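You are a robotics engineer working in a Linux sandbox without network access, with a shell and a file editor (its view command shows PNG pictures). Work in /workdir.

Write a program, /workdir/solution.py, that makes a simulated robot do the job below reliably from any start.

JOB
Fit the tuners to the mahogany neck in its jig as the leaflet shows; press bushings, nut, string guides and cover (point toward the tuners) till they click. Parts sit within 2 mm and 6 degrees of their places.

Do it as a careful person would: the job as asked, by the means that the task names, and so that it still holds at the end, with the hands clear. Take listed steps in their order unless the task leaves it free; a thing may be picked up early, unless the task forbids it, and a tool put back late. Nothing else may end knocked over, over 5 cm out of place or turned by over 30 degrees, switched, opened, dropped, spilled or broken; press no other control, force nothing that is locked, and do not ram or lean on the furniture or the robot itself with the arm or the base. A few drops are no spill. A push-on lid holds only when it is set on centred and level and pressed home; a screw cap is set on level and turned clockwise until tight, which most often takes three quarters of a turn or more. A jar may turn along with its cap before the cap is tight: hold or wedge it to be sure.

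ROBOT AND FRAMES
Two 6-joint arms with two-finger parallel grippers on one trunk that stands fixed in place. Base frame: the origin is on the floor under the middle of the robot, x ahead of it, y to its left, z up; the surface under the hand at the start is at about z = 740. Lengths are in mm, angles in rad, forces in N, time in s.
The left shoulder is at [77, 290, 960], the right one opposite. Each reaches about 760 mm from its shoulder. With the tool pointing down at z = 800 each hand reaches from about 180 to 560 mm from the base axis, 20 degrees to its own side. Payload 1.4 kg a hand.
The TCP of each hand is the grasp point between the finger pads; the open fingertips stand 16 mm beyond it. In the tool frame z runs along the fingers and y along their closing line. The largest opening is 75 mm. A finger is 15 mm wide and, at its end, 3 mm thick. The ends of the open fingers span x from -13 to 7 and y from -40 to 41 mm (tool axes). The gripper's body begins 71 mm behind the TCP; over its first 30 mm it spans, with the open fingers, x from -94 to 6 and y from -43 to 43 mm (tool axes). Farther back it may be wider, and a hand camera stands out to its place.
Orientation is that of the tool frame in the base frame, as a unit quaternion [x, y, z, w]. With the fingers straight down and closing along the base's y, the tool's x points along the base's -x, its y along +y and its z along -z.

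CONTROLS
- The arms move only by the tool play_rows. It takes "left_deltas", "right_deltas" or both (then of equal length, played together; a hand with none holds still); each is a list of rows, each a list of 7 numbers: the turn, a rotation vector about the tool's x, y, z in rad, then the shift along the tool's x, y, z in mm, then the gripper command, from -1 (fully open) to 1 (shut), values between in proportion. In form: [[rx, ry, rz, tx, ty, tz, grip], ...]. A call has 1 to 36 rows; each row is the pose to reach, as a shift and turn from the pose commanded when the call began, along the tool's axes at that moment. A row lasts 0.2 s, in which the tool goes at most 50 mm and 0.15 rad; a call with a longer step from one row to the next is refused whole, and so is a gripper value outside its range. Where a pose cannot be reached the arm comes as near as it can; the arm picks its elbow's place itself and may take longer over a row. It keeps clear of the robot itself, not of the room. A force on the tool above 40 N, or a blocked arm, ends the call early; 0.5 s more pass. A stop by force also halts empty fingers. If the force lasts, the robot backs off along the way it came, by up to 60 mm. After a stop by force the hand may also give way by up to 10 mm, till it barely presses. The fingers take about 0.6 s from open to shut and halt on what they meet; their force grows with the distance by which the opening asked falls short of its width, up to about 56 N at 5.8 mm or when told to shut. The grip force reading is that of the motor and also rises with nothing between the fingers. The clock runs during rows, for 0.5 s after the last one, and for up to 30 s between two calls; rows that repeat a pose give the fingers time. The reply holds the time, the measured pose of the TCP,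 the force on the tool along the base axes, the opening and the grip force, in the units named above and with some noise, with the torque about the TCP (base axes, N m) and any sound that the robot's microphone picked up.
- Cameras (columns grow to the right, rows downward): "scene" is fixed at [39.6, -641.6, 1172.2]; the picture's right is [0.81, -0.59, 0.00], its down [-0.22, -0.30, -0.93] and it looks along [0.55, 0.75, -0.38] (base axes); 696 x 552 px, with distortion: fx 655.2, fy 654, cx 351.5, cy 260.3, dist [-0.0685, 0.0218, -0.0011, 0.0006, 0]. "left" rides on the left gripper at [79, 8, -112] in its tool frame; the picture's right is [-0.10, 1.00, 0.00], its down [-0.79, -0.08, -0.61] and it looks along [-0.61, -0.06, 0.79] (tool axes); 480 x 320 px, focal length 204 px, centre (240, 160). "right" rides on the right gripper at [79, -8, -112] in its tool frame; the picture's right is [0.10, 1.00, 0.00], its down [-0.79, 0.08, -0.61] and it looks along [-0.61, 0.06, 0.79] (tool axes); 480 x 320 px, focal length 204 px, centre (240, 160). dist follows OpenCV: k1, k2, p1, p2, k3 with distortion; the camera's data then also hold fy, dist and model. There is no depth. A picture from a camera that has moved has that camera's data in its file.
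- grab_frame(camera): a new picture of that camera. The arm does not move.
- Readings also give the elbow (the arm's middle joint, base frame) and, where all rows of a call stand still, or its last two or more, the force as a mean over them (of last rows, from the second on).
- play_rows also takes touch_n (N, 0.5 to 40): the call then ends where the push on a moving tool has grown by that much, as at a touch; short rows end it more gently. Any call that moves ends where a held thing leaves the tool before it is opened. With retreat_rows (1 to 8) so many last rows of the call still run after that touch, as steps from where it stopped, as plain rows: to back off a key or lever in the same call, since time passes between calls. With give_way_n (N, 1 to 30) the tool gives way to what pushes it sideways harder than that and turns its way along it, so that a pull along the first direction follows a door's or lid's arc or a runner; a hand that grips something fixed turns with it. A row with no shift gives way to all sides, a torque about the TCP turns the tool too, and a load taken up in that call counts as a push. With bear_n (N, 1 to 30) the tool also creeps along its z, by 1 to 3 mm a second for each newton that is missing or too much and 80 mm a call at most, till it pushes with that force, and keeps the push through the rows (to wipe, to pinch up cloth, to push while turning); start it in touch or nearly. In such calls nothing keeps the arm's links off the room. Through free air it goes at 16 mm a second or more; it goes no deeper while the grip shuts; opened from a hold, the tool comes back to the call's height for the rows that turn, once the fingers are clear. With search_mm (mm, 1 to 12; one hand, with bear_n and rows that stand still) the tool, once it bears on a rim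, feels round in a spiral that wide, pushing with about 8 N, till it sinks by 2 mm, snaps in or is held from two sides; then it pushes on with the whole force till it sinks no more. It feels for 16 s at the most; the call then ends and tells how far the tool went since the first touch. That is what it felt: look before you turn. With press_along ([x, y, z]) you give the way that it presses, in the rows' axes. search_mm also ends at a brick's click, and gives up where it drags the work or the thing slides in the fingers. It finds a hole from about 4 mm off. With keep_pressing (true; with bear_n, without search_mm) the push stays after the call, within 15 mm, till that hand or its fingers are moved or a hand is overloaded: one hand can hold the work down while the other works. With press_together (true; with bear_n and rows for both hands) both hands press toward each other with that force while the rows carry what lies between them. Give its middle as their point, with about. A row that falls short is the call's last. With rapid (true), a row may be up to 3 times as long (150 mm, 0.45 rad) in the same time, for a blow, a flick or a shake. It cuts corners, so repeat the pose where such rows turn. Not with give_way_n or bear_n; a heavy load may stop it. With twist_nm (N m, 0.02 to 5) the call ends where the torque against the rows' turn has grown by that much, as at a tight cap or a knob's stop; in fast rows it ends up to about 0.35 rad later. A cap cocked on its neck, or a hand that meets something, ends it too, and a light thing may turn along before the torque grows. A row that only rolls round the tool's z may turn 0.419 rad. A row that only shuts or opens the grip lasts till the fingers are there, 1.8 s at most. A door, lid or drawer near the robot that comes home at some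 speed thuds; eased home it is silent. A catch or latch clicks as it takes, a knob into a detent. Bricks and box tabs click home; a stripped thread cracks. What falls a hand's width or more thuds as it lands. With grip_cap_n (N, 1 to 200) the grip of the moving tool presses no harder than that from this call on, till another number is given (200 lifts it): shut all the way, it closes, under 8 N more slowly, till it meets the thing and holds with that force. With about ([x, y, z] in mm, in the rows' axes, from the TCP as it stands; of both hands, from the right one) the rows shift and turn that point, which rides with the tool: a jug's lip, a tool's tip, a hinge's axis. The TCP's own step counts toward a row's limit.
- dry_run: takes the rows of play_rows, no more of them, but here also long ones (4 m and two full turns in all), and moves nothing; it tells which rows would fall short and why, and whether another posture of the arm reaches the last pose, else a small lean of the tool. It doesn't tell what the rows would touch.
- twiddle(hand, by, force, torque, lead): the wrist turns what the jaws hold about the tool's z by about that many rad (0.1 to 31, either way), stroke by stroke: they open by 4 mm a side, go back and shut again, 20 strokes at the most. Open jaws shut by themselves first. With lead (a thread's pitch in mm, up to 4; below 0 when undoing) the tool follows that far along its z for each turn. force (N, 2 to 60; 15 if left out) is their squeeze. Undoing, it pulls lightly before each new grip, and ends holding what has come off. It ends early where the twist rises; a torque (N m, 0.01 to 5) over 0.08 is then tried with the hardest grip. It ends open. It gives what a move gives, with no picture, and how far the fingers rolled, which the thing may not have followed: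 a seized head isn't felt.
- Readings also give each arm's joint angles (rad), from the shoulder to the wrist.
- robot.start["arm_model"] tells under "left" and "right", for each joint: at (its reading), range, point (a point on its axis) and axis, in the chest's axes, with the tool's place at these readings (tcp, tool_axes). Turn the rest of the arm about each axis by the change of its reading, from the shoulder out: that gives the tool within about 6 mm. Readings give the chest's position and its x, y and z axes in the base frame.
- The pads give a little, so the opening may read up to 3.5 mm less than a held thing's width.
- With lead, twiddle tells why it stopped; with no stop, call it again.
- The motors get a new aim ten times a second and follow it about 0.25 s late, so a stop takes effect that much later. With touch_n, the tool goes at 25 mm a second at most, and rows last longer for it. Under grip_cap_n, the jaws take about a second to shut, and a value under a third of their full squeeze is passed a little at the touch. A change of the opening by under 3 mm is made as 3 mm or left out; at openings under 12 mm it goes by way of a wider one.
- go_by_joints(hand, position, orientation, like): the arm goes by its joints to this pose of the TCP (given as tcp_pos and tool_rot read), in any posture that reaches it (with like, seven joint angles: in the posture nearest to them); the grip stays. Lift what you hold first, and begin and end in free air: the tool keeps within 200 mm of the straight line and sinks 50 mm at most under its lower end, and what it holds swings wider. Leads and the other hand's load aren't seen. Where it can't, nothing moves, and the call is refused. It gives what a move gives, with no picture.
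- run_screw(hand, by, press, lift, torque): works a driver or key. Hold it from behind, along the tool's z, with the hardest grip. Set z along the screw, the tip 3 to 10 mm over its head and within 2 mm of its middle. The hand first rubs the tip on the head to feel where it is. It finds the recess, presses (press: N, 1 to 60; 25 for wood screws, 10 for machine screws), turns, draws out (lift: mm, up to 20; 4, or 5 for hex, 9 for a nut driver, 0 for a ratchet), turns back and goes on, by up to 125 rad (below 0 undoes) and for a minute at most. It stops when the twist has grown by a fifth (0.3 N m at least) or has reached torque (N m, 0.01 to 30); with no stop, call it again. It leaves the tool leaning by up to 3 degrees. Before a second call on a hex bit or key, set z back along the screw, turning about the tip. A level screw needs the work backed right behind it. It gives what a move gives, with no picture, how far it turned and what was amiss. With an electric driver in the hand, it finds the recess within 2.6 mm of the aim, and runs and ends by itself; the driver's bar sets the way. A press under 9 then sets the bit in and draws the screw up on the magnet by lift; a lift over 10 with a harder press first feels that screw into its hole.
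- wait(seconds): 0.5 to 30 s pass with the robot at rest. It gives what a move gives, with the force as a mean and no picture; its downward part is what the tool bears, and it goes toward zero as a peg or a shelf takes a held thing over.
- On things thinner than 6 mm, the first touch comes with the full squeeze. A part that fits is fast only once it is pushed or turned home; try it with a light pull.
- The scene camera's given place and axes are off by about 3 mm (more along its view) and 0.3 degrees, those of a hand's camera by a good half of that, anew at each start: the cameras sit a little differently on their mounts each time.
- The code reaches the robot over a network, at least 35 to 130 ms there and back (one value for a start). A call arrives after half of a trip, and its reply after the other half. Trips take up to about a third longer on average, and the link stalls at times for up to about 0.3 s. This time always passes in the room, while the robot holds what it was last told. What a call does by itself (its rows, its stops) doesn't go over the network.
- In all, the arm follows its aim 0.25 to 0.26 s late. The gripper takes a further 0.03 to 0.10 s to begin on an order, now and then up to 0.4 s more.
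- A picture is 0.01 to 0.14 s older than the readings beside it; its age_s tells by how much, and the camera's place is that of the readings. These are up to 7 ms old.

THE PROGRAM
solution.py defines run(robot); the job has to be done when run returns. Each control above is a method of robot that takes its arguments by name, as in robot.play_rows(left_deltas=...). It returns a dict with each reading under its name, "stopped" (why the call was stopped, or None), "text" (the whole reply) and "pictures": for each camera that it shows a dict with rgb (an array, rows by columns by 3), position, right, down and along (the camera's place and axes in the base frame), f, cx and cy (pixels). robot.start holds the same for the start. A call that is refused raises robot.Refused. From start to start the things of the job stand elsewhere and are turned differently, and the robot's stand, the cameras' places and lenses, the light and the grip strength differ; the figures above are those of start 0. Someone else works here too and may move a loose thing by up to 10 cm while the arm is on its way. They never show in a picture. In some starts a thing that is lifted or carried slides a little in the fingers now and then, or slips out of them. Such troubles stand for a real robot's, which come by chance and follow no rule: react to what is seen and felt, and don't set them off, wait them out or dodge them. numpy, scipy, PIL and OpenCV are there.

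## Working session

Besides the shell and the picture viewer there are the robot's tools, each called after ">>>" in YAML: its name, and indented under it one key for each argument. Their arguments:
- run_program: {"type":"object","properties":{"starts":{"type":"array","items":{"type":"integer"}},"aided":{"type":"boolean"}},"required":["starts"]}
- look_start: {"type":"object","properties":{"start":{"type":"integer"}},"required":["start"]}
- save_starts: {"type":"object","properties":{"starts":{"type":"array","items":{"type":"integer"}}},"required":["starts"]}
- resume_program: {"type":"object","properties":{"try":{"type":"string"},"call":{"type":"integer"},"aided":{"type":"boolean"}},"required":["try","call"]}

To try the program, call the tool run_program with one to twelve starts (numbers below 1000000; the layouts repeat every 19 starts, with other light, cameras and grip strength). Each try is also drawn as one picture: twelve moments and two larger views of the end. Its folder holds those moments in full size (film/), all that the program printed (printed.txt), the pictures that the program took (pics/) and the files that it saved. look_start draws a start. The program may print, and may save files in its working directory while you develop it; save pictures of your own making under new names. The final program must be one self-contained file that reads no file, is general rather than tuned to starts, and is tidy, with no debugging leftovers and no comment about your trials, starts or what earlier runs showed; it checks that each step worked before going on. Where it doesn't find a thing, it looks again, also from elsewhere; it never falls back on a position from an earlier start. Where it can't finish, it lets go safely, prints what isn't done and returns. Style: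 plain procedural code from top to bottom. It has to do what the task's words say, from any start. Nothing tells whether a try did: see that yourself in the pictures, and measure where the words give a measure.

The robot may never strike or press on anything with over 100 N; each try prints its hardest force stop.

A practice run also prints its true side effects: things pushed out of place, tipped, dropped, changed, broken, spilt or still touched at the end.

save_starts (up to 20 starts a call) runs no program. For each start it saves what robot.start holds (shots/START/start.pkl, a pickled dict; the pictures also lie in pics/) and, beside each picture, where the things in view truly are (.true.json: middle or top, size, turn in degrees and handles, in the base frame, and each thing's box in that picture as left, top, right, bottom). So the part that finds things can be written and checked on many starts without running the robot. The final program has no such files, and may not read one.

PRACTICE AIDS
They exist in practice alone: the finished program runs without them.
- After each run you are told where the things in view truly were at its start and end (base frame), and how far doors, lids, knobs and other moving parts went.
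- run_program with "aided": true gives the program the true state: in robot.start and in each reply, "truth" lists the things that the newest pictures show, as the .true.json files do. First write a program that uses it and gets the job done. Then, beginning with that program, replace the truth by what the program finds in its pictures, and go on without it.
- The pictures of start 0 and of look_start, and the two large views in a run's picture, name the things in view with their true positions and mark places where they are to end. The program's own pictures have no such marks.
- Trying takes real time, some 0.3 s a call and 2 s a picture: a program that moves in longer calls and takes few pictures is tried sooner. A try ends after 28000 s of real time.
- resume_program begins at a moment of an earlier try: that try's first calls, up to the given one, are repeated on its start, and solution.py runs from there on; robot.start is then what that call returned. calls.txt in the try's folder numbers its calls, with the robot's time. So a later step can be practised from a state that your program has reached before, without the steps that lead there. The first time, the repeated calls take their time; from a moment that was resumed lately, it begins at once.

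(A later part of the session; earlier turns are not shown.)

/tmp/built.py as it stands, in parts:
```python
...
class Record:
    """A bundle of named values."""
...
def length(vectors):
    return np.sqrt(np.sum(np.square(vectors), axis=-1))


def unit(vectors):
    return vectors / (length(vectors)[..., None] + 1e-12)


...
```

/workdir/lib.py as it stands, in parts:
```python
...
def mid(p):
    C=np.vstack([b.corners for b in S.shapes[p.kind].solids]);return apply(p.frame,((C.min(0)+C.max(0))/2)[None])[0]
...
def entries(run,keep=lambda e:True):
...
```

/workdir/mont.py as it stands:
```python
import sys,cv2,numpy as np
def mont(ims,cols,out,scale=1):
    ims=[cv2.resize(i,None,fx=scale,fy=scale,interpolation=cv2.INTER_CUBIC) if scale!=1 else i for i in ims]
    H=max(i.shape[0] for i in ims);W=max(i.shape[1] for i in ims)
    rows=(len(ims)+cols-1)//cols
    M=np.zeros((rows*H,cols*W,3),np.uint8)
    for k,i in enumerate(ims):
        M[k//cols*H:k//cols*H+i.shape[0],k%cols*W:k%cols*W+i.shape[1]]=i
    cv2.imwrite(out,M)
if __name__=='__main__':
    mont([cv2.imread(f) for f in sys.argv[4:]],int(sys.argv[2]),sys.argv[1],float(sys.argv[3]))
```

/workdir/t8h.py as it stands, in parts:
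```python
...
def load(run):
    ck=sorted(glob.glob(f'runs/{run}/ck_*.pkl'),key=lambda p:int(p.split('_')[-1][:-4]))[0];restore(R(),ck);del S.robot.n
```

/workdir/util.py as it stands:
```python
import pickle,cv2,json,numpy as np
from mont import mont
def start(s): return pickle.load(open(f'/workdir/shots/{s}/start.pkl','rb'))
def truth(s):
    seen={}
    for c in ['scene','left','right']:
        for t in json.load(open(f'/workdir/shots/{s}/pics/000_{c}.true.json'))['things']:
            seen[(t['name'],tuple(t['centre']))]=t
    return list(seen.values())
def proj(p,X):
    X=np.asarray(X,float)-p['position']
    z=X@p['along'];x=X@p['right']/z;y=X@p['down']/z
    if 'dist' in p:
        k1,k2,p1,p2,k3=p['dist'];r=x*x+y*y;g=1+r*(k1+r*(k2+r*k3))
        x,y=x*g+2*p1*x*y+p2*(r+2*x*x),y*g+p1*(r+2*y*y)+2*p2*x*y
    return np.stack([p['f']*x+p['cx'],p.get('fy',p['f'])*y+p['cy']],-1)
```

```bash
cd /workdir && grep -v 'nudge\|settle' runs/057_start13/log.txt | cut -c1-190 | head -120
```

```text
890 inspect views=m283/18,m166/13 part=<bushing [-156.6  -17.5  744.7] t62 c0.67 e0.35> found=<bushing [-157.   -17.1  744.1] t63 c0.70 e0.43>
892 plan move=hand=right width=14.10 direct=True cost=5.40
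897 before view=m70/0 part=<bushing [-157.2  -17.2  744.1] t63 c0.74 e0.30> change=[ 0.1  0.   0.3 -0.3 -0.1 -0. ]
905 shut miss=[ 0.1 -0.5  0.1 -0.3 -0.2 -0.2] width=14.00
913 held view=m54/30 part=<bushing [ 22.4   2.6 806.1] t1 c-0.22 e0.47> change=[-0.1 -0.8  0.   0.4 -0.1  0.5] slid=False other=(np.float64(0.47), np.float64(0.54))
918 tap aim=[0. 0. 0.] over=[-0.5 -0.1 -1. ] off=[ 0.3  0.1 15.1]
919 sink z=10.64
933 measure views=m169/84,m90/51 part=<bushing [ 20.6   1.8 780.2] t8 c0.67 e0.41> off=[-3.7  6.8  0.1 -0.9 -0.4  1.8]
933 pressplan hand=right cost=3.00 yaw=0 pitch=40
940 touch part=<bushing [ 20.6   1.8 780.2] t8 c0.00 e1.00> miss=[-0.2 -0.2 -2.4]
941 press force=5.00 read=[-4.4 -1.1  5.9] moved=[-0.   0.4  0.1 -1.  -0.1 -3.1]
942 press force=13.99 read=[-1.9 -0.3  7.4] moved=[ 0.2  0.5 -0.2 -0.6 -0.4 -3.3]
943 press force=19.98 read=[-4.1 -1.1  6.7] moved=[ 0.1  0.6 -0.1 -0.8 -0.1 -3.4]
944   >> play_rows heard: snap
944 press force=24.97 read=[-2.4 -1.   6.9] moved=[ 0.3  0.5 -0.  -0.8 -0.3 -4.3]
947 checkpoint name=bushing 3
958 inspect views=m172/33,m127/11 part=<bushing [-94.1 179.5 740. ] t0 c0.84 e0.43> found=<bushing [-93.5 179.5 740.1] t0 c0.88 e0.47>
960 plan move=hand=left width=14.10 direct=True cost=2.54
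965 before view=m138/4 part=<bushing [-93.5 179.5 740.2] t0 c0.64 e0.42> change=[ 0.  -0.2  0.   0.  -0.1  0. ]
973 shut miss=[ 0.2  0.7  0.2 -0.1 -0.5 -0.4] width=13.30
980 held view=m85/39 part=<bushing [-20.5   2.8 804.2] t0 c0.54 e0.55> change=[ 0.1  0.1 -0.   0.4 -0.4 -0.2] slid=False other=(np.float64(0.55), np.float64(0.52))
985 tap aim=[0. 0. 0.] over=[ 0.7 -0.5 -1. ] off=[ 2.  -0.8 16.7]
986 sink z=11.55
1001 measure views=m107/43,m235/99 part=<bushing [-20.3   2.4 779.6] t3 c0.68 e0.40> off=[-1.5 -2.4 -0.1  0.7 -0.1  1.2]
1001 pressplan hand=right cost=2.33 yaw=40 pitch=35
1012 touch part=<bushing [-20.3   2.4 779.6] t3 c0.00 e1.00> miss=[-0.7 -0.4 -1.2]
1013 press force=5.00 read=[1.2 1.1 5.5] moved=[-0.2  0.3  0.2 -0.8 -0.4 -1. ]
1014 press force=13.99 read=[-2.2 -1.2  8.4] moved=[-0.1  0.4  0.4 -0.3 -0.4 -1.8]
1015   >> play_rows heard: snap
1015 press force=19.98 read=[-1.6  0.2  7.1] moved=[ 0.   0.4  0.3 -0.9 -0.4 -2.5]
1018 checkpoint name=bushing 4
1029 inspect views=m169/13,m88/0 part=<bushing [-132.1  177.3  749.1] t0 c0.50 e0.43> found=<bushing [-132.1  176.7  749.3] t0 c0.90 e0.41>
1031 plan move=hand=left width=14.10 direct=True cost=2.77
1037 before view=m148/9 part=<bushing [-132.3  177.4  749.3] t0 c0.58 e0.44> change=[-0.  -0.   0.  -0.3  0.7  0. ]
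1041 shut miss=[ 0.4 -0.3 -0.  -0.4  0.  -0.5] width=13.80
1048 held view=m77/54 part=<bushing [ 23.3  42.7 804.9] t0 c0.04 e0.55> change=[-0.3 -0.5  0.   0.4 -0.4  0.7] slid=False other=(np.float64(0.55), np.float64(0.57))
1053 tap aim=[0. 0. 0.] over=[ 0.7 -0.5 -0.3] off=[ 3.9 -2.4 20.4]
1058 tap aim=[-0.2  0.2  0. ] over=[-0.1  0.6  0.2] off=[ 2.  -2.3 18.9]
1063 tap aim=[-0.5  0.   0. ] over=[ 1.1 -0.3  0.4] off=[ 1.9 -0.1 17.5]
1064 sink z=16.69
1069 tap aim=[-1.   0.5  0. ] over=[ 1.1  2.8 -0.7] off=[ 1.6  0.  17.8]
1074 tap aim=[-1.  0.  0.] over=[-2.2  0.5 -1.6] off=[-0.6  0.2 18.6]
1079 tap aim=[-0.5 -0.8  0. ] over=[ 0.2 -0.5  0.4] off=[-0.8  0.2 16.7]
1080 sink z=16.88
1085 tap aim=[-1.   1.2  0. ] over=[ 2.1 -0.6  1.9] off=[ 4.9 -2.2 17.4]
1088 held view=m86/64 part=<bushing [ 22.9  44.3 803.8] t0 c0.11 e0.53> change=[-0.  -0.   0.   0.9 -0.6 -0.4] slid=False other=(np.float64(0.53), np.float64(0.53))
1093 tap aim=[-1.2  1.2  0. ] over=[-1.2  0.3 -1. ] off=[ 1.9 -2.3 18.1]
1096 tap aim=[1.5 0.  0. ] over=[ 0.1  0.1 -0.3] off=[ 1.5 -1.6 20.5]
1098 tap aim=[-0.2  1.2  0. ] over=[-0.  -0.7  0.3] off=[ 2.6 -1.9 24.3]
1103 tap aim=[-1.2 -0.8  0. ] over=[0.7 0.  1. ] off=[ 1.  -0.3 18.5]
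1108 tap aim=[-1.5  1.8  0. ] over=[ 1.1 -0.1  1.6] off=[-0.7  1.1 13.1]
1109 sink z=11.70
1123 measure views=m57/25,m95/50 part=<bushing [ 19.3  42.4 777.1] t5 c0.21 e0.18> off=[ 1.8  4.5  0.3 -2.   0.1 -1.4]
1123 pressplan hand=left cost=2.67 yaw=320 pitch=40
1142 touch part=<bushing [ 19.3  42.4 777.1] t5 c0.00 e1.00> miss=[-1.3  0.6 -0.3]
1143 press force=5.00 read=[-0.2 -0.5  5.5] moved=[ 0.2  0.5 -0.1 -1.9  0.3 -2.9]
1144 press force=13.99 read=[-0.3  0.2  6.3] moved=[ 0.3  0.2  0.1 -1.8  0.4 -2.7]
1145 press force=19.98 read=[-2.1  1.1  4.1] moved=[ 0.3  0.3  0.1 -2.2  0.4 -2.8]
1146 press force=24.97 read=[-1.3  1.5  6.3] moved=[ 0.3  0.1  0.1 -2.3  0.1 -2.8]
1147   >> play_rows stopped in row 15 (left hand): the arm was blocked (hand on something outside); the commanded pose is now the measured one
1147 press force=29.96 read=[-1.3  0.8  1.2] moved=[-0.8 -1.7  0.1  2.7 -2.9 -1.6]
1149 pressplan hand=right cost=3.55 yaw=40 pitch=40
1159 touch part=<bushing [ 19.3  42.4 777.1] t5 c0.00 e1.00> miss=[ 0.5  0.4 -0.7]
1160 press force=5.00 read=[1.1 0.1 7.2] moved=[ 0.1 -0.1 -0.2 -0.8 -0.5 -2.7]
1161 press force=13.99 read=[0.1 0.4 8.3] moved=[ 0.1  0.1 -0.3 -0.5 -0.9 -2.8]
1162 press force=19.98 read=[-2.6 -1.8  5.7] moved=[ 0.1  0.1 -0.3 -0.7 -0.8 -3.1]
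1163 press force=24.97 read=[-2.  -1.3  7.2] moved=[ 0.2 -0.1 -0.4 -0.3 -1.6 -3.1]
1164   >> play_rows stopped in row 14 (right hand): the arm was blocked (hand on something outside); the commanded pose is now the measured one
1164 press force=29.96 read=[-2.7 -1.8  2.3] moved=[ 1.  -0.9 -0.3  2.7  2.3 -2.4]
1166 pressplan hand=left cost=4.20 yaw=350 pitch=40
1187 touch part=<bushing [ 19.3  42.4 777.1] t5 c0.00 e1.00> miss=[-1.3 -0.1 -0.4]
1188 press force=5.00 read=[ 0.5 -0.6  6.1] moved=[-0.1  0.4 -0.  -1.7 -0.4 -2.9]
1189 press force=13.99 read=[-3.3  0.6  7.6] moved=[-0.1  0.4 -0.  -1.5 -0.1 -3.1]
1190 press force=19.98 read=[-2.2  0.8  6.6] moved=[-0.2  0.2  0.2 -1.5 -0.  -3.2]
1191 press force=24.97 read=[-0.3 -0.7  7.2] moved=[-0.1  0.3  0.2 -1.4 -0.2 -2.7]
1192   >> play_rows stopped in row 15 (left hand): the arm was blocked (hand on something outside); the commanded pose is now the measured one
1192 press force=29.96 read=[-2.9  3.2  4.4] moved=[-1.1 -1.4 -0.   2.6 -4.7 -1.9]
1194 pressplan hand=right cost=5.05 yaw=40 pitch=40
1216 touch part=<bushing [ 19.3  42.4 777.1] t5 c0.00 e1.00> miss=[-1.8 -0.7 -2.4]
1217 press force=5.00 read=[ 0.1 -0.8  6.1] moved=[-0.7  0.4 -0.  -2.8 -1.6 -4.4]
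1218 press force=13.99 read=[-2.5 -1.3  7.6] moved=[-0.8  0.5 -0.1 -2.1 -2.7 -4.8]
1219 press force=19.98 read=[-0.4  1.1  7.7] moved=[-0.8  0.5 -0.1 -1.7 -2.8 -4.4]
1220 press force=24.97 read=[-3.1 -1.3  6.6] moved=[-0.8  0.5  0.  -2.7 -1.7 -4.7]
1221   >> play_rows stopped in row 14 (right hand): the arm was blocked (hand on something outside); the commanded pose is now the measured one
1221 press force=29.96 read=[-3.8 -2.9  1.5] moved=[-0.  -0.7  0.   0.1 -0.1 -4.2]
1223 pressplan hand=left cost=5.64 yaw=320 pitch=40
1239 touch part=<bushing [ 19.3  42.4 777.1] t5 c0.00 e1.00> miss=[-0.  -0.4 -0.6]
1240 press force=5.00 read=[-0.2  0.3  3.1] moved=[-0.   0.9 -0.4 -2.3 -0.5 -3. ]
1241 press force=13.99 read=[-0.1  0.2  6.5] moved=[-0.1  0.8 -0.4 -2.5 -1.  -3.3]
1242 press force=19.98 read=[-2.6  1.   4.9] moved=[ 0.1  0.9 -0.3 -2.4 -0.2 -3.3]
1243 press force=24.97 read=[-1.3  0.   6.5] moved=[-0.1  0.7 -0.5 -2.3  0.  -3.6]
1244   >> play_rows stopped in row 16 (left hand): the arm was blocked (hand on something outside); the commanded pose is now the measured one
1244 press force=29.96 read=[-4.4  3.4  3.4] moved=[-1.  -0.8 -1.1  0.6 -4.6 -2.3]
1246 pressplan hand=left cost=6.17 yaw=350 pitch=40
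1260 touch part=<bushing [ 19.3  42.4 777.1] t5 c0.00 e1.00> miss=[ 0.5 -0.1  0.5]
1261 press force=5.00 read=[-0.8  0.9  5.3] moved=[ 0.1  0.3 -0.1 -1.   0.  -1.9]
1262 press force=13.99 read=[-4.   2.   5.3] moved=[ 0.3  0.4 -0.  -0.7  0.4 -2.3]
1263 press force=19.98 read=[-2.9  2.1  8.6] moved=[ 0.2 -0.   0.1 -0.7  0.2 -2.2]
1264 press force=24.97 read=[-1.3 -0.2  6.7] moved=[ 0.1 -0.   0.3 -0.1  1.3 -2. ]
1265   >> play_rows stopped in row 15 (left hand): the arm was blocked (hand on something outside); the commanded pose is now the measured one
1265 press force=29.96 read=[-1.8  2.4  2.7] moved=[-0.9 -1.5  0.2  4.1 -2.9 -0.8]
1267 pressplan hand=right cost=6.34 yaw=350 pitch=40
1280 touch part=<bushing [ 19.3  42.4 777.1] t5 c0.00 e1.00> miss=[0.1 0.2 0.7]
1281 press force=5.00 read=[0.4 0.8 6.3] moved=[ 0.   0.4  0.  -0.5  0.8 -1.3]
1282 press force=13.99 read=[-2.6 -1.3  5.9] moved=[ 0.3  0.5 -0.1 -0.5  0.7 -1.8]
1283 press force=19.98 read=[-3.6 -2.   6.6] moved=[ 0.3  0.5 -0.1 -0.7  1.2 -1.8]
1284   >> play_rows stopped in row 18 (right hand): the arm was blocked (hand on something outside); the commanded pose is now the measured one
1284 press force=24.97 read=[-2.4 -1.7  3. ] moved=[ 0.1 -0.3 -0.3  0.2  0.8 -0.7]
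1286 pressplan hand=right cost=6.51 yaw=40 pitch=40
1307 touch part=<bushing [ 19.3  42.4 777.1] t5 c0.00 e1.00> miss=[-0.6  1.9  0.4]
1308 press force=5.00 read=[3.6 1.7 5.2] moved=[-0.2  0.4 -0.3 -1.4 -1.  -1.9]
1309 press force=13.99 read=[2.8 1.3 2.3] moved=[-0.1  0.2 -0.4 -1.6 -0.8 -1.9]
1310 press force=19.98 read=[-0.5  0.4  3.8] moved=[-0.   0.2 -0.5 -0.9 -2.1 -2.2]
1311 press force=24.97 read=[1.8 0.1 2.3] moved=[-0.1  0.  -0.4 -1.7 -1.1 -2.1]
1312   >> play_rows stopped in row 15 (right hand): the arm was blocked (hand on something outside); the commanded pose is now the measured one
1312 press force=29.96 read=[-3.2 -2.1  2.2] moved=[ 0.6 -0.8 -0.5  1.4 -0.4 -2.6]
1314 setback trouble=the bushing doesn't click
1328 jig moved=[-0.  -0.   0.1  0.1  0.3  0. ]
1328 plan move=None
1328 setback trouble=the bushing is stuck where no arm gets at it
```

```bash
cd /workdir && cat t10.py show.py; python t10.py 057_start13 bushing 1040 1200 | cut -c1-200 | head -30; awk '$1>=1048 && $1<=1112' runs/057_start13/log.txt | cut -c1-170
```

```text
import sys;from lib import *
run=sys.argv[1];name=sys.argv[2];lo=int(sys.argv[3]) if len(sys.argv)>3 else 0;hi=int(sys.argv[4]) if len(sys.argv)>4 else 1e9
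last=None
for e in entries(run,lambda e:lo<=e['call']<=hi):
    r=[(t['centre'],t.get('yaw'),t.get('tilt')) for t in e.get('truth') or [] if name in t['name']]
    if r and r!=last: print(e['call'],e['what'],r);last=r
from lib import *
import os
sel=sys.argv[2].split(',');lo,hi=(int(a) for a in sys.argv[3:5]) if len(sys.argv)>4 else (0,1e9);ims=[]
full=os.environ.get('FULL');sz=int(os.environ.get('SZ',220))
for e in entries(sys.argv[1],lambda e:(e['what'] in sel or str(e['call']) in sel or sel==['all']) and lo<=e['call']<=hi):
    for v in e.get('views',[e['view']] if 'view' in e else []):
        P=e.get('found') or ([e['part']] if e.get('part') is not None else [])
        if full or not P: im=bgr(v.rgb,.8)
        else: im=overlay(v,[] if os.environ.get('RAW') else P,mid(P[0]),S.shapes[P[0].kind].radius*(.75 if 'tuner' in P[0].kind else 1)+int(os.environ.get('PAD',8)),sz)
        ims.append(text(im,'%d %s'%(e['call'],e['what'])))
mont(ims,3 if max(i.shape[1] for i in ims)>400 else min(len(ims),1400//sz),'v/a.png')
1041 shut [([521.0, -55.0, 783.0], -149.0, 0), ([409.0, 159.0, 754.0], 78.0, 0), ([563.0, -55.0, 783.0], 11.0, 0), ([376.0, 234.0, 744.0], 63.0, 0), ([563.0, -15.0, 783.0], 168.0, 0), ([521.0, -15.0, 
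1048 held [([521.0, -55.0, 783.0], -149.0, 0), ([563.0, 26.0, 810.0], -20.0, 0), ([563.0, -55.0, 783.0], 11.0, 0), ([563.0, -15.0, 783.0], 168.0, 0), ([521.0, -15.0, 783.0], -165.0, 0)]
1053 tap [([521.0, -55.0, 783.0], -149.0, 0), ([565.0, 24.0, 804.0], -20.0, 0), ([563.0, -55.0, 783.0], 11.0, 0), ([563.0, -15.0, 783.0], 168.0, 0), ([521.0, -15.0, 783.0], -165.0, 0)]
1058 tap [([521.0, -55.0, 783.0], -149.0, 0), ([563.0, 25.0, 801.0], -20.0, 1), ([563.0, -55.0, 783.0], 11.0, 0), ([563.0, -15.0, 783.0], 168.0, 0), ([521.0, -15.0, 783.0], -165.0, 0)]
1063 tap [([521.0, -55.0, 783.0], -149.0, 0), ([563.0, 27.0, 801.0], -21.0, 1), ([563.0, -55.0, 783.0], 11.0, 0), ([563.0, -15.0, 783.0], 168.0, 0), ([521.0, -15.0, 783.0], -165.0, 0)]
1064 sink [([521.0, -55.0, 783.0], -149.0, 0), ([565.0, 25.0, 800.0], -28.0, 1), ([563.0, -55.0, 783.0], 11.0, 0), ([563.0, -15.0, 783.0], 168.0, 0), ([521.0, -15.0, 783.0], -165.0, 0)]
1069 tap [([521.0, -55.0, 783.0], -149.0, 0), ([561.0, 27.0, 801.0], -29.0, 1), ([563.0, -55.0, 783.0], 11.0, 0), ([563.0, -15.0, 783.0], 168.0, 0), ([521.0, -15.0, 783.0], -165.0, 0)]
1074 tap [([521.0, -55.0, 783.0], -149.0, 0), ([559.0, 27.0, 802.0], -27.0, 1), ([563.0, -55.0, 783.0], 11.0, 0), ([563.0, -15.0, 783.0], 168.0, 0), ([521.0, -15.0, 783.0], -165.0, 0)]
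1079 tap [([521.0, -55.0, 783.0], -149.0, 0), ([560.0, 26.0, 801.0], -27.0, 1), ([563.0, -55.0, 783.0], 11.0, 0), ([563.0, -15.0, 783.0], 168.0, 0), ([521.0, -15.0, 783.0], -165.0, 0)]
1080 sink [([521.0, -55.0, 783.0], -149.0, 0), ([561.0, 25.0, 800.0], -27.0, 1), ([563.0, -55.0, 783.0], 11.0, 0), ([563.0, -15.0, 783.0], 168.0, 0), ([521.0, -15.0, 783.0], -165.0, 0)]
1085 tap [([521.0, -55.0, 783.0], -149.0, 0), ([565.0, 26.0, 800.0], -29.0, 1), ([563.0, -55.0, 783.0], 11.0, 0), ([563.0, -15.0, 783.0], 168.0, 0), ([521.0, -15.0, 783.0], -165.0, 0)]
1088 held [([521.0, -55.0, 783.0], -149.0, 0), ([562.0, 29.0, 809.0], -28.0, 1), ([563.0, -55.0, 783.0], 11.0, 0), ([563.0, -15.0, 783.0], 168.0, 0), ([521.0, -15.0, 783.0], -165.0, 0)]
1093 tap [([521.0, -55.0, 783.0], -149.0, 0), ([560.0, 26.0, 802.0], -29.0, 1), ([563.0, -55.0, 783.0], 11.0, 0), ([563.0, -15.0, 783.0], 168.0, 0), ([521.0, -15.0, 783.0], -165.0, 0)]
1096 tap [([521.0, -55.0, 783.0], -149.0, 0), ([563.0, 25.0, 804.0], -27.0, 2), ([563.0, -55.0, 783.0], 11.0, 0), ([563.0, -15.0, 783.0], 168.0, 0), ([521.0, -15.0, 783.0], -165.0, 0)]
1098 tap [([521.0, -55.0, 783.0], -149.0, 0), ([562.0, 26.0, 808.0], -27.0, 1), ([563.0, -55.0, 783.0], 11.0, 0), ([563.0, -15.0, 783.0], 168.0, 0), ([521.0, -15.0, 783.0], -165.0, 0)]
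1103 tap [([521.0, -55.0, 783.0], -149.0, 0), ([560.0, 27.0, 802.0], -30.0, 1), ([563.0, -55.0, 783.0], 11.0, 0), ([563.0, -15.0, 783.0], 168.0, 0), ([521.0, -15.0, 783.0], -165.0, 0)]
1108 tap [([521.0, -55.0, 783.0], -149.0, 0), ([558.0, 30.0, 797.0], -29.0, 2), ([563.0, -55.0, 783.0], 11.0, 0), ([563.0, -15.0, 783.0], 168.0, 0), ([521.0, -15.0, 783.0], -165.0, 0)]
1109 sink [([521.0, -55.0, 783.0], -149.0, 0), ([558.0, 30.0, 795.0], -29.0, 2), ([563.0, -55.0, 783.0], 11.0, 0), ([563.0, -15.0, 783.0], 168.0, 0), ([521.0, -15.0, 783.0], -165.0, 0)]
1123 measure [([521.0, -55.0, 783.0], -149.0, 0), ([552.0, 32.0, 790.0], -45.0, 63), ([563.0, -55.0, 783.0], 11.0, 0), ([563.0, -15.0, 783.0], 168.0, 0), ([521.0, -15.0, 783.0], -165.0, 0)]
1149 pressplan [([521.0, -55.0, 783.0], -149.0, 0), ([546.0, 35.0, 790.0], -41.0, 63), ([563.0, -55.0, 783.0], 11.0, 0), ([563.0, -15.0, 783.0], 168.0, 0), ([521.0, -15.0, 783.0], -165.0, 0)]
1166 pressplan [([521.0, -55.0, 783.0], -149.0, 0), ([546.0, 36.0, 790.0], -40.0, 66), ([563.0, -55.0, 783.0], 11.0, 0), ([563.0, -15.0, 783.0], 168.0, 0), ([521.0, -15.0, 783.0], -165.0, 0)]
1187 touch [([521.0, -55.0, 783.0], -149.0, 0), ([546.0, 36.0, 790.0], -41.0, 63), ([563.0, -55.0, 783.0], 11.0, 0), ([563.0, -15.0, 783.0], 168.0, 0), ([521.0, -15.0, 783.0], -165.0, 0)]
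1194 pressplan [([521.0, -55.0, 783.0], -149.0, 0), ([545.0, 38.0, 790.0], -22.0, 63), ([563.0, -55.0, 783.0], 11.0, 0), ([563.0, -15.0, 783.0], 168.0, 0), ([521.0, -15.0, 783.0], -165.0, 0)]
1048 held view=m77/54 part=<bushing [ 23.3  42.7 804.9] t0 c0.04 e0.55> change=[-0.3 -0.5  0.   0.4 -0.4  0.7] slid=False other=(np.float64(0.55), np.float64(0.57))
1048 settle miss=[-1.9 -0.4 -6.4] across=0.70 q3=1.32 swing=-0.03
1049 nudge ask=0,12,0,-1,-6,0 got=-4,16,-3,-7,-13,-7 surplus=[-0.2 -0.7  0.1  0.4 -2.7  5.3]
1049 settle miss=[-2.8  0.5 -0.6] across=0.70 q3=1.32 swing=0.53
1050 nudge ask=5,0,0,10,14,6 got=4,0,-2,9,6,3 surplus=[-0.  -1.   0.5  2.3 -1.2  6.2]
1050 settle miss=[-2.1 -1.2 -0.1] across=0.70 q3=1.31 swing=0.19
1051 nudge ask=7,0,0,4,11,3 got=3,0,0,6,12,0 surplus=[-0.4 -1.2  0.4  2.2 -3.3  6.8]
1051 settle miss=[-1.2 -2.9  0.7] across=0.70 q3=1.31 swing=-0.15
1052 nudge ask=5,0,0,-3,0,3 got=7,0,-2,-5,3,7 surplus=[-0.2 -0.9  0.2  1.3 -2.5  6.3]
1052 settle miss=[-0.7  0.5  0.3] across=0.70 q3=1.31 swing=-0.19
1052 settle miss=[-0.7  0.5 -6.5] across=0 q3=1.31 swing=-0.19
1053 nudge ask=0,6,17,-24,0,0 got=0,3,0,-15,0,0 surplus=[ 0.3 -0.2  0.2 -2.1  0.2 -0.9]
1053 settle miss=[-3.9  2.4 -7.2] across=0 q3=1.31 swing=-0.22
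1053 tap aim=[0. 0. 0.] over=[ 0.7 -0.5 -0.3] off=[ 3.9 -2.4 20.4]
1053 settle miss=[-4.2  2.6  1.8] across=0.70 q3=1.31 swing=0.28
1054 nudge ask=0,0,-20,47,2,4 got=2,-2,-20,40,4,4 surplus=[ 0.  -0.3  0.2 -0.6 -0.5  3.2]
1054 settle miss=[-1.7  1.3 -1.1] across=0.70 q3=1.29 swing=0.01
1055 nudge ask=0,0,0,8,1,2 got=0,0,0,1,3,3 surplus=[ 0.2 -0.1  0.2 -2.  -0.4  2.5]
1055 settle miss=[-1.2  1.5 -0.9] across=0.70 q3=1.29 swing=-0.01
1056 nudge ask=0,0,0,6,3,0 got=-2,0,-2,16,0,0 surplus=[ 0.1 -0.5  0.1 -1.  -1.5  2.6]
1056 settle miss=[ 1.5  0.1 -0.3] across=0.70 q3=1.29 swing=-0.13
1057 nudge ask=0,2,0,-9,3,0 got=2,0,0,-5,6,0 surplus=[-0.  -0.5  0.3  0.3 -0.4  2.7]
1057 settle miss=[ 0.1 -0.6 -0.2] across=0.70 q3=1.29 swing=-0.28
1057 settle miss=[ 0.1 -0.6 -7.9] across=0 q3=1.29 swing=-0.28
1058 nudge ask=0,5,30,-46,-3,0 got=2,6,17,-40,-2,2 surplus=[ 0.2 -0.5  0.2 -0.6  0.5  0.3]
1058 settle miss=[-2.   2.3 -4.4] across=0 q3=1.31 swing=-0.23
1058 tap aim=[-0.2  0.2  0. ] over=[-0.1  0.6  0.2] off=[ 2.  -2.3 18.9]
1058 settle miss=[-2.3  2.1  3.3] across=0.70 q3=1.31 swing=-0.91
1059 nudge ask=-4,0,-22,41,-14,-12 got=-4,1,-12,28,-12,-5 surplus=[ 0.2 -0.4 -0.2 -0.2 -2.1  4.6]
1059 settle miss=[1.2 1.8 3.5] across=0.70 q3=1.29 swing=-0.38
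1060 nudge ask=-4,0,-14,16,-5,-9 got=-3,0,-26,24,-4,-11 surplus=[ 0.1 -0.1  0.1 -1.9  0.1  0.6]
1060 settle miss=[-1.6  3.5 -3.1] across=0.70 q3=1.27 swing=0.28
1061 nudge ask=-5,3,0,9,-3,2 got=-4,2,-2,5,0,0 surplus=[ 0.2  0.2 -0.  -2.8  0.7 -1.1]
1061 settle miss=[-1.5  1.  -2.2] across=0.70 q3=1.27 swing=-0.00
1062 nudge ask=-1,3,0,3,-3,1 got=-3,4,0,2,-9,0 surplus=[ 0.4  0.2  0.1 -2.8  0.3 -0.6]
1062 settle miss=[-1.1  0.3 -0.4] across=0.70 q3=1.27 swing=0.10
1062 settle miss=[-1.1  0.3 -8.3] across=0 q3=1.27 swing=0.10
1063 nudge ask=0,0,40,-51,-1,0 got=0,1,25,-38,0,0 surplus=[ 0.4  0.2  0.  -4.1  0.4 -2.6]
1063 settle miss=[-1.9  0.1 -3.2] across=0 q3=1.29 swing=0.03
1063 tap aim=[-0.5  0.   0. ] over=[ 1.1 -0.3  0.4] off=[ 1.9 -0.1 17.5]
1063 settle miss=[ 0.   0.  -4.2] across=0 q3=1.29 swing=0.03
1064 nudge ask=0,0,22,-31,0,0 got=0,-1,15,-33,-1,0 surplus=[ 0.8  0.6  0.1 -6.5  2.6 -6.7]
1064 settle miss=[-2.4  2.2 -3.4] across=0 q3=1.31 swing=0.17
1064 sink z=16.69
1064 settle miss=[-4.8  2.9  5.5] across=0.70 q3=1.31 swing=-0.45
1065 nudge ask=0,-30,31,0,-1,-9 got=1,-16,19,-4,-6,-7 surplus=[ 0.9  0.4  0.3 -5.3  3.1 -0.6]
1065 settle miss=[-1.6  2.4  4.8] across=0.70 q3=1.33 swing=0.09
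1066 nudge ask=-2,-19,17,0,0,-4 got=-1,-24,23,5,0,-1 surplus=[ 0.7 -0.2  0.2 -2.2  1.7 -0.2]
1066 settle miss=[ 2.4 -0.9 -0.2] across=0.70 q3=1.35 swing=0.04
1067 nudge ask=0,0,7,-19,0,-3 got=-4,0,12,-10,-1,-11 surplus=[ 0.3 -0.6  0.5 -0.9 -1.2  1.9]
1067 settle miss=[ 2.7 -3.7  2.5] across=0.70 q3=1.36 swing=0.47
1068 nudge ask=5,-1,0,-17,9,8 got=5,-2,2,-16,12,7 surplus=[-0.1 -0.6  0.3 -0.5 -1.2  2.3]
1068 settle miss=[-1.1 -2.8  0.7] across=0.70 q3=1.36 swing=-0.23
1068 settle miss=[-1.1 -2.8 -7.8] across=0 q3=1.36 swing=-0.23
1069 nudge ask=5,0,39,-53,0,3 got=6,0,25,-44,2,5 surplus=[ 0.1 -0.2  0.1 -2.8  0.  -2. ]
1069 settle miss=[-1.6 -0.  -4.1] across=0 q3=1.39 swing=-0.26
1069 tap aim=[-1.   0.5  0. ] over=[ 1.1  2.8 -0.7] off=[ 1.6  0.  17.8]
1069 settle miss=[-1.6 -0.5  2.9] across=0.70 q3=1.39 swing=1.04
1070 nudge ask=4,-8,0,12,11,17 got=5,-2,1,4,10,14 surplus=[-0.2 -0.6  0.5 -0.3 -0.8  5.4]
1070 settle miss=[0.7 0.7 3.4] across=0.70 q3=1.39 swing=0.37
1071 nudge ask=0,0,-20,29,6,5 got=2,-3,-21,33,5,6 surplus=[-0.  -0.3  0.6 -1.5  0.1  1.5]
1071 settle miss=[ 0.6  0.  -2.1] across=0.70 q3=1.37 swing=0.05
1072 nudge ask=0,0,10,-14,2,2 got=0,-2,4,-10,0,3 surplus=[ 0.2 -0.3  0.5 -2.2  0.   1.7]
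1072 settle miss=[-0.5  1.4 -2.7] across=0.70 q3=1.37 swing=-0.06
1073 nudge ask=0,0,8,-4,4,0 got=-2,2,16,-7,6,0 surplus=[-0.  -0.6  0.4 -0.7 -1.5  5.6]
1073 settle miss=[ 2.2 -0.5  1.6] across=0.70 q3=1.39 swing=-0.19
1073 settle miss=[ 2.2 -0.5 -5.9] across=0 q3=1.39 swing=-0.19
1074 nudge ask=0,15,0,-17,2,-2 got=0,1,3,-14,1,-2 surplus=[-0.1 -0.5  0.6  0.4 -1.   1.7]
1074 settle miss=[ 0.6 -0.2 -5.4] across=0 q3=1.39 swing=-0.22
1074 tap aim=[-1.  0.  0.] over=[-2.2  0.5 -1.6] off=[-0.6  0.2 18.6]
1074 settle miss=[ 1.1 -1.   1.8] across=0.70 q3=1.39 swing=0.18
1075 nudge ask=0,10,-34,36,0,7 got=0,-1,-30,29,2,4 surplus=[ 0.1  0.1  0.5 -1.6  0.2 -1.1]
1075 settle miss=[-1.1  0.7 -5.1] across=0.70 q3=1.36 swing=0.09
1076 nudge ask=0,15,-15,18,1,4 got=0,17,-17,20,0,3 surplus=[ 0.2  0.1  0.5 -2.   0.6 -1. ]
1076 settle miss=[-0.5  0.2 -1.2] across=0.70 q3=1.34 swing=-0.27
1077 nudge ask=0,4,-5,7,0,1 got=2,5,-12,14,2,0 surplus=[ 0.1  0.1  0.6 -2.6  0.7 -1.6]
1077 settle miss=[-1.  -1.1 -0.7] across=0.70 q3=1.33 swing=-0.32
1078 nudge ask=0,1,0,1,-8,0 got=-2,0,0,0,-5,6 surplus=[ 0.4 -0.   0.2 -3.4 -0.  -1.9]
1078 settle miss=[-0.2  0.5 -0.4] across=0.70 q3=1.33 swing=-0.40
1078 settle miss=[-0.2  0.5 -7.2] across=0 q3=1.33 swing=-0.40
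1079 nudge ask=0,17,-7,0,0,-5 got=2,9,-4,1,-2,-2 surplus=[ 0.4  0.1  0.6 -1.9  1.5 -4.8]
1079 settle miss=[ 0.8 -0.2 -3.1] across=0 q3=1.33 swing=-0.32
1079 tap aim=[-0.5 -0.8  0. ] over=[ 0.2 -0.5  0.4] off=[-0.8  0.2 16.7]
1079 settle miss=[-0.   0.  -4.1] across=0 q3=1.33 swing=-0.32
1080 nudge ask=0,9,0,-7,-1,-4 got=0,3,-2,-7,0,0 surplus=[ 0.7  0.7  0.2 -4.3  1.4 -9.6]
1080 settle miss=[-1.2  0.8 -4.3] across=0 q3=1.33 swing=-0.30
1080 sink z=16.88
1080 settle miss=[-0.9  2.7  3.5] across=0.70 q3=1.33 swing=-2.05
1081 nudge ask=-8,0,-22,38,-25,-31 got=-6,-1,-5,20,-18,-18 surplus=[ 0.2 -0.1 -0.2 -0.5 -0.6  2.7]
1081 settle miss=[1.9 3.7 2.8] across=0.70 q3=1.32 swing=-0.62
1082 nudge ask=-9,0,-13,16,-9,-16 got=-8,0,-19,22,-8,-22 surplus=[ 0.   0.1  0.1 -0.7 -0.   1.3]
1082 settle miss=[-0.5  1.  -1.3] across=0.70 q3=1.30 swing=0.25
1083 nudge ask=-1,2,0,1,0,4 got=-2,3,-12,16,-9,1 surplus=[ 0.3 -0.3  0.3 -1.1  0.2  0. ]
1083 settle miss=[-0.5  0.4 -1.4] across=0.70 q3=1.29 swing=0.21
1084 nudge ask=0,0,8,-10,1,1 got=-2,2,0,-9,2,2 surplus=[-0.1 -0.4 -0.2 -0.5 -2.5  2.1]
1084 settle miss=[-2.1  0.6 -1.9] across=0.70 q3=1.29 swing=0.05
1084 settle miss=[-2.1  0.6 -9.1] across=0 q3=1.29 swing=0.05
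1085 nudge ask=0,0,41,-47,0,1 got=0,2,26,-50,1,2 surplus=[ 0.2  0.6 -0.  -4.5  1.  -2.6]
1085 settle miss=[-4.9  2.2 -4.2] across=0 q3=1.32 swing=0.05
1085 tap aim=[-1.   1.2  0. ] over=[ 2.1 -0.6  1.9] off=[ 4.9 -2.2 17.4]
1085 settle miss=[-3.9  1.   7.8] across=2 q3=1.32 swing=0.91
1086 nudge ask=5,-24,8,21,15,13 got=5,-13,0,22,9,10 surplus=[ 0.3 -0.1  0.4 -1.   1.5  1.9]
1086 settle miss=[-1.7 -1.1  3.9] across=2 q3=1.32 swing=0.01
1087 nudge ask=5,-12,9,0,7,1 got=0,-12,0,12,0,4 surplus=[ 0.4 -0.5  0.3 -1.9 -0.   1.3]
1087 settle miss=[-0.7 -1.5 -0.5] across=2 q3=1.32 swing=-0.00
1088 held view=m86/64 part=<bushing [ 22.9  44.3 803.8] t0 c0.11 e0.53> change=[-0.  -0.   0.   0.9 -0.6 -0.4] slid=False other=(np.float64(0.53), np.float64(0.53))
1088 settle miss=[-2.7 -0.7 -5. ] across=0.70 q3=1.32 swing=-0.80
1089 nudge ask=4,0,20,-19,0,-11 got=6,0,16,-3,7,-7 surplus=[ 0.3 -0.3  0.1 -2.9 -0.2 -0.5]
1089 settle miss=[ 0.8 -1.6 -0.3] across=0.70 q3=1.33 swing=-0.48
1090 nudge ask=0,0,6,-15,-6,-5 got=0,-3,17,-24,-2,-7 surplus=[ 0.4 -0.2  0.3 -1.2  0.1  1. ]
1090 settle miss=[ 0.9 -1.   1.6] across=0.70 q3=1.35 swing=-0.09
1091 nudge ask=0,-2,0,-4,-3,0 got=1,0,0,0,0,0 surplus=[-0.1 -0.7  0.2 -0.1 -1.   4.1]
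1091 settle miss=[ 1.1 -1.1  1.8] across=0.70 q3=1.35 swing=-0.14
1092 nudge ask=0,-2,0,-5,-3,0 got=0,-2,0,0,-5,-4 surplus=[-0.2 -0.9  0.4  0.8 -1.7  5. ]
1092 settle miss=[ 1.2 -0.3  1. ] across=0.70 q3=1.35 swing=0.16
1092 settle miss=[ 1.2 -0.3 -6.2] across=0 q3=1.35 swing=0.16
1093 nudge ask=0,0,34,-51,0,1 got=0,-3,28,-53,-2,2 surplus=[ 0.3 -0.5  0.3 -1.3  0.5  0.2]
1093 settle miss=[-1.9  2.3 -4.9] across=0 q3=1.38 swing=0.24
1093 tap aim=[-1.2  1.2  0. ] over=[-1.2  0.3 -1. ] off=[ 1.9 -2.3 18.1]
1093 settle miss=[0.8 1.  1.9] across=0.70 q3=1.38 swing=2.27
1094 nudge ask=2,-4,1,0,22,32 got=0,0,2,-3,20,26 surplus=[-0.1 -0.8  0.4  0.2 -1.8  5.6]
1094 settle miss=[-0.3 -0.2  1.6] across=0.70 q3=1.38 swing=0.41
1095 nudge ask=1,-4,0,6,5,6 got=2,-4,-2,3,5,2 surplus=[-0.4 -0.9  0.6  0.4 -2.2  6.2]
1095 settle miss=[-0.1 -0.1  0.3] across=0.70 q3=1.38 swing=0.36
1095 settle miss=[-0.1 -0.1  0.3] across=0.70 q3=1.38 swing=0.36
1095 settle miss=[-0.1 -0.1 -6.5] across=0 q3=1.38 swing=0.36
1096 nudge ask=0,0,30,-38,1,6 got=2,-7,19,-31,2,12 surplus=[ 0.2 -0.4  0.3 -2.2 -0.  -0.9]
1096 settle miss=[-1.5  1.6 -7.2] across=0 q3=1.40 swing=-0.27
1096 tap aim=[1.5 0.  0. ] over=[ 0.1  0.1 -0.3] off=[ 1.5 -1.6 20.5]
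1096 settle miss=[-3.3  2.8  1.8] across=0.70 q3=1.40 swing=-0.89
1097 nudge ask=0,0,-26,57,0,-14 got=0,-2,-17,42,1,-5 surplus=[ 0.1 -0.5  0.3 -0.9 -1.8  5.3]
1097 settle miss=[ 0.   0.7 -0.3] across=0.70 q3=1.38 swing=-0.62
1097 settle miss=[ 0.   0.7 -0.3] across=0.70 q3=1.38 swing=-0.62
1097 settle miss=[ 0.   0.7 -9.2] across=0 q3=1.38 swing=-0.62
1098 nudge ask=0,25,-16,9,0,-8 got=2,11,-21,12,2,-7 surplus=[ 0.3  0.   0.1 -2.3 -0.4 -0.7]
1098 settle miss=[ -2.6   1.9 -10.9] across=0 q3=1.36 swing=-0.41
1098 tap aim=[-0.2  1.2  0. ] over=[-0.  -0.7  0.3] off=[ 2.6 -1.9 24.3]
1098 settle miss=[-3.6 -0.1 -1.8] across=0.70 q3=1.36 swing=-2.52
1099 nudge ask=-5,2,-7,23,-34,-30 got=-6,8,-14,28,-28,-28 surplus=[ 0.1 -0.3 -0.1 -3.  -1.4  1. ]
1099 settle miss=[1.7 2.4 1.2] across=0.70 q3=1.34 swing=-0.18
1100 nudge ask=-7,0,-5,6,-8,-5 got=-1,0,-2,2,-2,-3 surplus=[-0.1 -0.1 -0.1 -1.6  0.4  1.3]
1100 settle miss=[1.3 1.8 0.4] across=0.70 q3=1.34 swing=-0.08
1101 nudge ask=-6,0,-1,0,-7,-3 got=-7,0,-3,3,-12,-6 surplus=[ 0.  -0.3 -0.  -2.4 -0.5  1.3]
1101 settle miss=[-0.6 -0.7  0.1] across=0.70 q3=1.34 swing=0.03
1102 nudge ask=0,0,0,0,-4,0 got=-2,0,-4,4,-5,0 surplus=[ 0.3 -0.   0.1 -3.4 -0.2 -0. ]
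1102 settle miss=[-0.7 -0.  -1. ] across=0.70 q3=1.33 swing=0.24
1102 settle miss=[ -0.7  -0.  -10. ] across=0 q3=1.33 swing=0.24
1103 nudge ask=0,20,0,-11,-1,0 got=0,13,-2,-9,0,0 surplus=[ 0.4  0.3  0.2 -3.7  1.4 -4.2]
1103 settle miss=[-1.   0.3 -5. ] across=0 q3=1.33 swing=0.22
1103 tap aim=[-1.2 -0.8  0. ] over=[0.7 0.  1. ] off=[ 1.  -0.3 18.5]
1103 settle miss=[-1.2  2.8  4. ] across=0.70 q3=1.33 swing=1.50
1104 nudge ask=0,0,-25,42,15,15 got=0,1,-17,40,10,11 surplus=[-0.  -0.5  0.4 -0.3 -0.4  3.9]
1104 settle miss=[ 1.4 -0.3  3.5] across=0.70 q3=1.32 swing=0.76
1105 nudge ask=0,0,-12,8,6,8 got=0,0,-19,10,2,3 surplus=[ 0.1 -0.3  0.6 -1.7  0.5  1.3]
1105 settle miss=[-1.8  1.1 -1.7] across=0.70 q3=1.30 swing=0.43
1106 nudge ask=0,2,0,6,2,4 got=0,0,-2,9,5,6 surplus=[ 0.1 -0.2  0.5 -2.   0.5  0.4]
1106 settle miss=[-0.9  0.1 -1.3] across=0.70 q3=1.29 swing=-0.00
1107 nudge ask=0,2,0,0,0,0 got=0,0,0,0,2,1 surplus=[ 0.1 -0.2  0.4 -1.9  0.3 -0.4]
1107 settle miss=[-1.1  0.1 -1.6] across=0.70 q3=1.29 swing=-0.11
1107 settle miss=[ -1.1   0.1 -10.4] across=0 q3=1.29 swing=-0.11
1108 nudge ask=0,5,39,-52,-3,-3 got=2,9,33,-42,-2,0 surplus=[-0.  -0.7  0.5  0.1  0.9  1.5]
1108 settle miss=[ 0.7 -1.1  0.6] across=0 q3=1.33 swing=-0.10
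1108 tap aim=[-1.5  1.8  0. ] over=[ 1.1 -0.1  1.6] off=[-0.7  1.1 13.1]
1108 settle miss=[ 0.   0.  -0.4] across=0 q3=1.33 swing=-0.10
1109 nudge ask=0,0,4,-8,0,-4 got=-2,0,7,-10,0,0 surplus=[ 0.2 -0.7  0.3 -0.1 -0.2  2.3]
1109 settle miss=[0.3 1.1 1. ] across=0 q3=1.33 swing=0.05
1109 sink z=11.70
1109 settle miss=[ 2.5 -1.8 -7.2] across=3 q3=1.33 swing=0.30
1110 nudge ask=0,15,8,-35,0,2 got=2,4,2,-9,2,0 surplus=[-0.2 -1.1  0.2  2.1 -0.5 -3.7]
1110 settle miss=[ 1.2 -2.7 -5.9] across=3 q3=1.34 swing=0.06
1111 nudge ask=5,12,7,-29,7,2 got=3,0,2,-3,4,2 surplus=[-0.4 -1.5  0.2  3.2 -1.6 -9.2]
1111 settle miss=[ 0.7 -2.3 -5.4] across=3 q3=1.34 swing=-0.01
```

```bash
cd /workdir && python show.py 057_start13 held,measure 1040 1130
```

```text
(no output)
```

View /workdir/v/a.png

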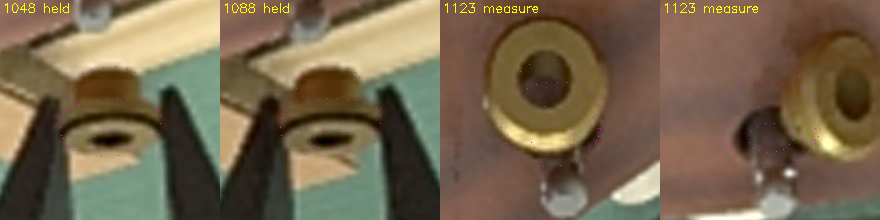

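```bash
cd /workdir && cat > t29.py <<'E'
from lib import *
import os
NAME={'bushing':'bushing','far tuner':'bass','near tuner':'treble','nut':'nut','cover':'cover','guide':'guide'}
def near(e,p,c):
    T=[np.array(t['centre']) for t in e['truth'] or [] if NAME[p.kind] in t['name']]
    if not T: return None
    d=[mid(p)+c-t for t in T];k=np.argmin(length(np.array(d)));return d[k] if length(d[k])<9 else None
rows=[]
for d in sorted(sum((glob.glob(f'runs/{p}*') for p in sys.argv[1:]),[])):
    run=os.path.basename(d)
    try: o=pickle.load(open(d+'/notes.pkl','rb'))['origin']
    except Exception: continue
    E=[]
    for e in entries(run,lambda e:e['what'] in('measure','seated','held')):
        if 'view' in e: e['view']=Record(camera=e['view'].camera)
        e['views']=None;E.append(e)
    c=o.copy()
    for it in range(2):
        D=[near(e,e['part'],c) for e in E if e['what']!='held' and e['part'].edges>.3];D=[x for x in D if x is not None]
        if D: c=c-np.median(D,0)
    out=[]
    for e in E:
        if e['what']=='held' and length(e['part'].frame[:2,3])<130 and e['part'].frame[2,3]>765:
            r=near(e,e['part'],c)
            if r is None: continue
            s=unit(mid(e['part'])-e['view'].camera[:3,3]);l=unit(np.cross(Z,s));u=np.cross(s,l);M=np.array([s,l,u])
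            rows.append((e['part'].kind,np.degrees(np.arcsin(-s[2])),*(M@r),*(M@e['change'][3:])));out.append('%s d%.0f e(%.1f %.1f %.1f) c%.1f'%(rows[-1][0].split()[-1][:3],*rows[-1][1:6]))
    if os.environ.get('ALL'): print(run,'; '.join(out))
for k in ('tuner','bushing','nut','cover','guide'):
    R=np.array([r[1:] for r in rows if k in r[0]])
    for lo,hi in((-20,25),(25,50),(50,91)):
        if len(R):
            Q=R[(R[:,0]>lo)&(R[:,0]<=hi)]
            if len(Q): print(k,lo,hi,len(Q),'err',Q[:,1:4].mean(0),Q[:,1:4].std(0),'chg',Q[:,4:].mean(0),Q[:,4:].std(0),'before',(Q[:,1:4]-Q[:,4:]).mean(0),(Q[:,1:4]-Q[:,4:]).std(0))
E
python t29.py 051 053 055 057
```

```text
tuner -20 25 11 err [-0.49 -0.33 -0.34] [2.29 0.56 0.39] chg [-0.2  -0.04  0.39] [0.52 0.11 0.66] before [-0.29 -0.29 -0.73] [2.12 0.54 0.92]
tuner 25 50 18 err [-0.02 -0.2  -0.35] [1.1  0.37 0.4 ] chg [ 0.06 -0.27  0.49] [0.72 0.28 1.13] before [-0.08  0.07 -0.84] [1.15 0.47 1.18]
tuner 50 91 8 err [ 0.39 -0.08 -0.26] [0.44 0.62 0.39] chg [-0.11  0.17 -0.29] [0.8  0.49 0.81] before [ 0.5  -0.25  0.03] [0.85 0.55 1.07]
bushing -20 25 12 err [ 1.83  0.24 -0.05] [1.38 0.45 0.36] chg [ 0.58  0.03 -0.27] [0.42 0.07 0.94] before [1.25 0.21 0.22] [1.12 0.45 0.99]
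bushing 25 50 9 err [ 1.34  0.45 -0.48] [1.2  0.72 0.44] chg [ 0.39 -0.01  0.27] [0.42 0.06 0.33] before [ 0.96  0.46 -0.75] [1.15 0.75 0.56]
bushing 50 91 7 err [ 1.21  0.04 -0.31] [0.74 0.4  0.81] chg [ 0.48  0.01 -0.43] [0.44 0.19 0.52] before [0.73 0.02 0.12] [0.57 0.28 1.13]
nut -20 25 1 err [-1.69 -0.2  -0.03] [0. 0. 0.] chg [-0.1  -0.04 -1.14] [0. 0. 0.] before [-1.59 -0.16  1.11] [0. 0. 0.]
nut 50 91 1 err [1.08 0.4  0.56] [0. 0. 0.] chg [0.18 0.08 0.56] [0. 0. 0.] before [0.9  0.32 0.01] [0. 0. 0.]
cover 25 50 2 err [-1.13  0.19 -0.77] [0.12 0.01 0.36] chg [0.2  0.02 1.02] [0.29 0.02 0.01] before [-1.32  0.17 -1.79] [0.41 0.01 0.35]
guide 50 91 1 err [ 3.98  0.94 -0.  ] [0. 0. 0.] chg [-0.28 -0.08  0.42] [0. 0. 0.] before [ 4.26  1.02 -0.42] [0. 0. 0.]
```

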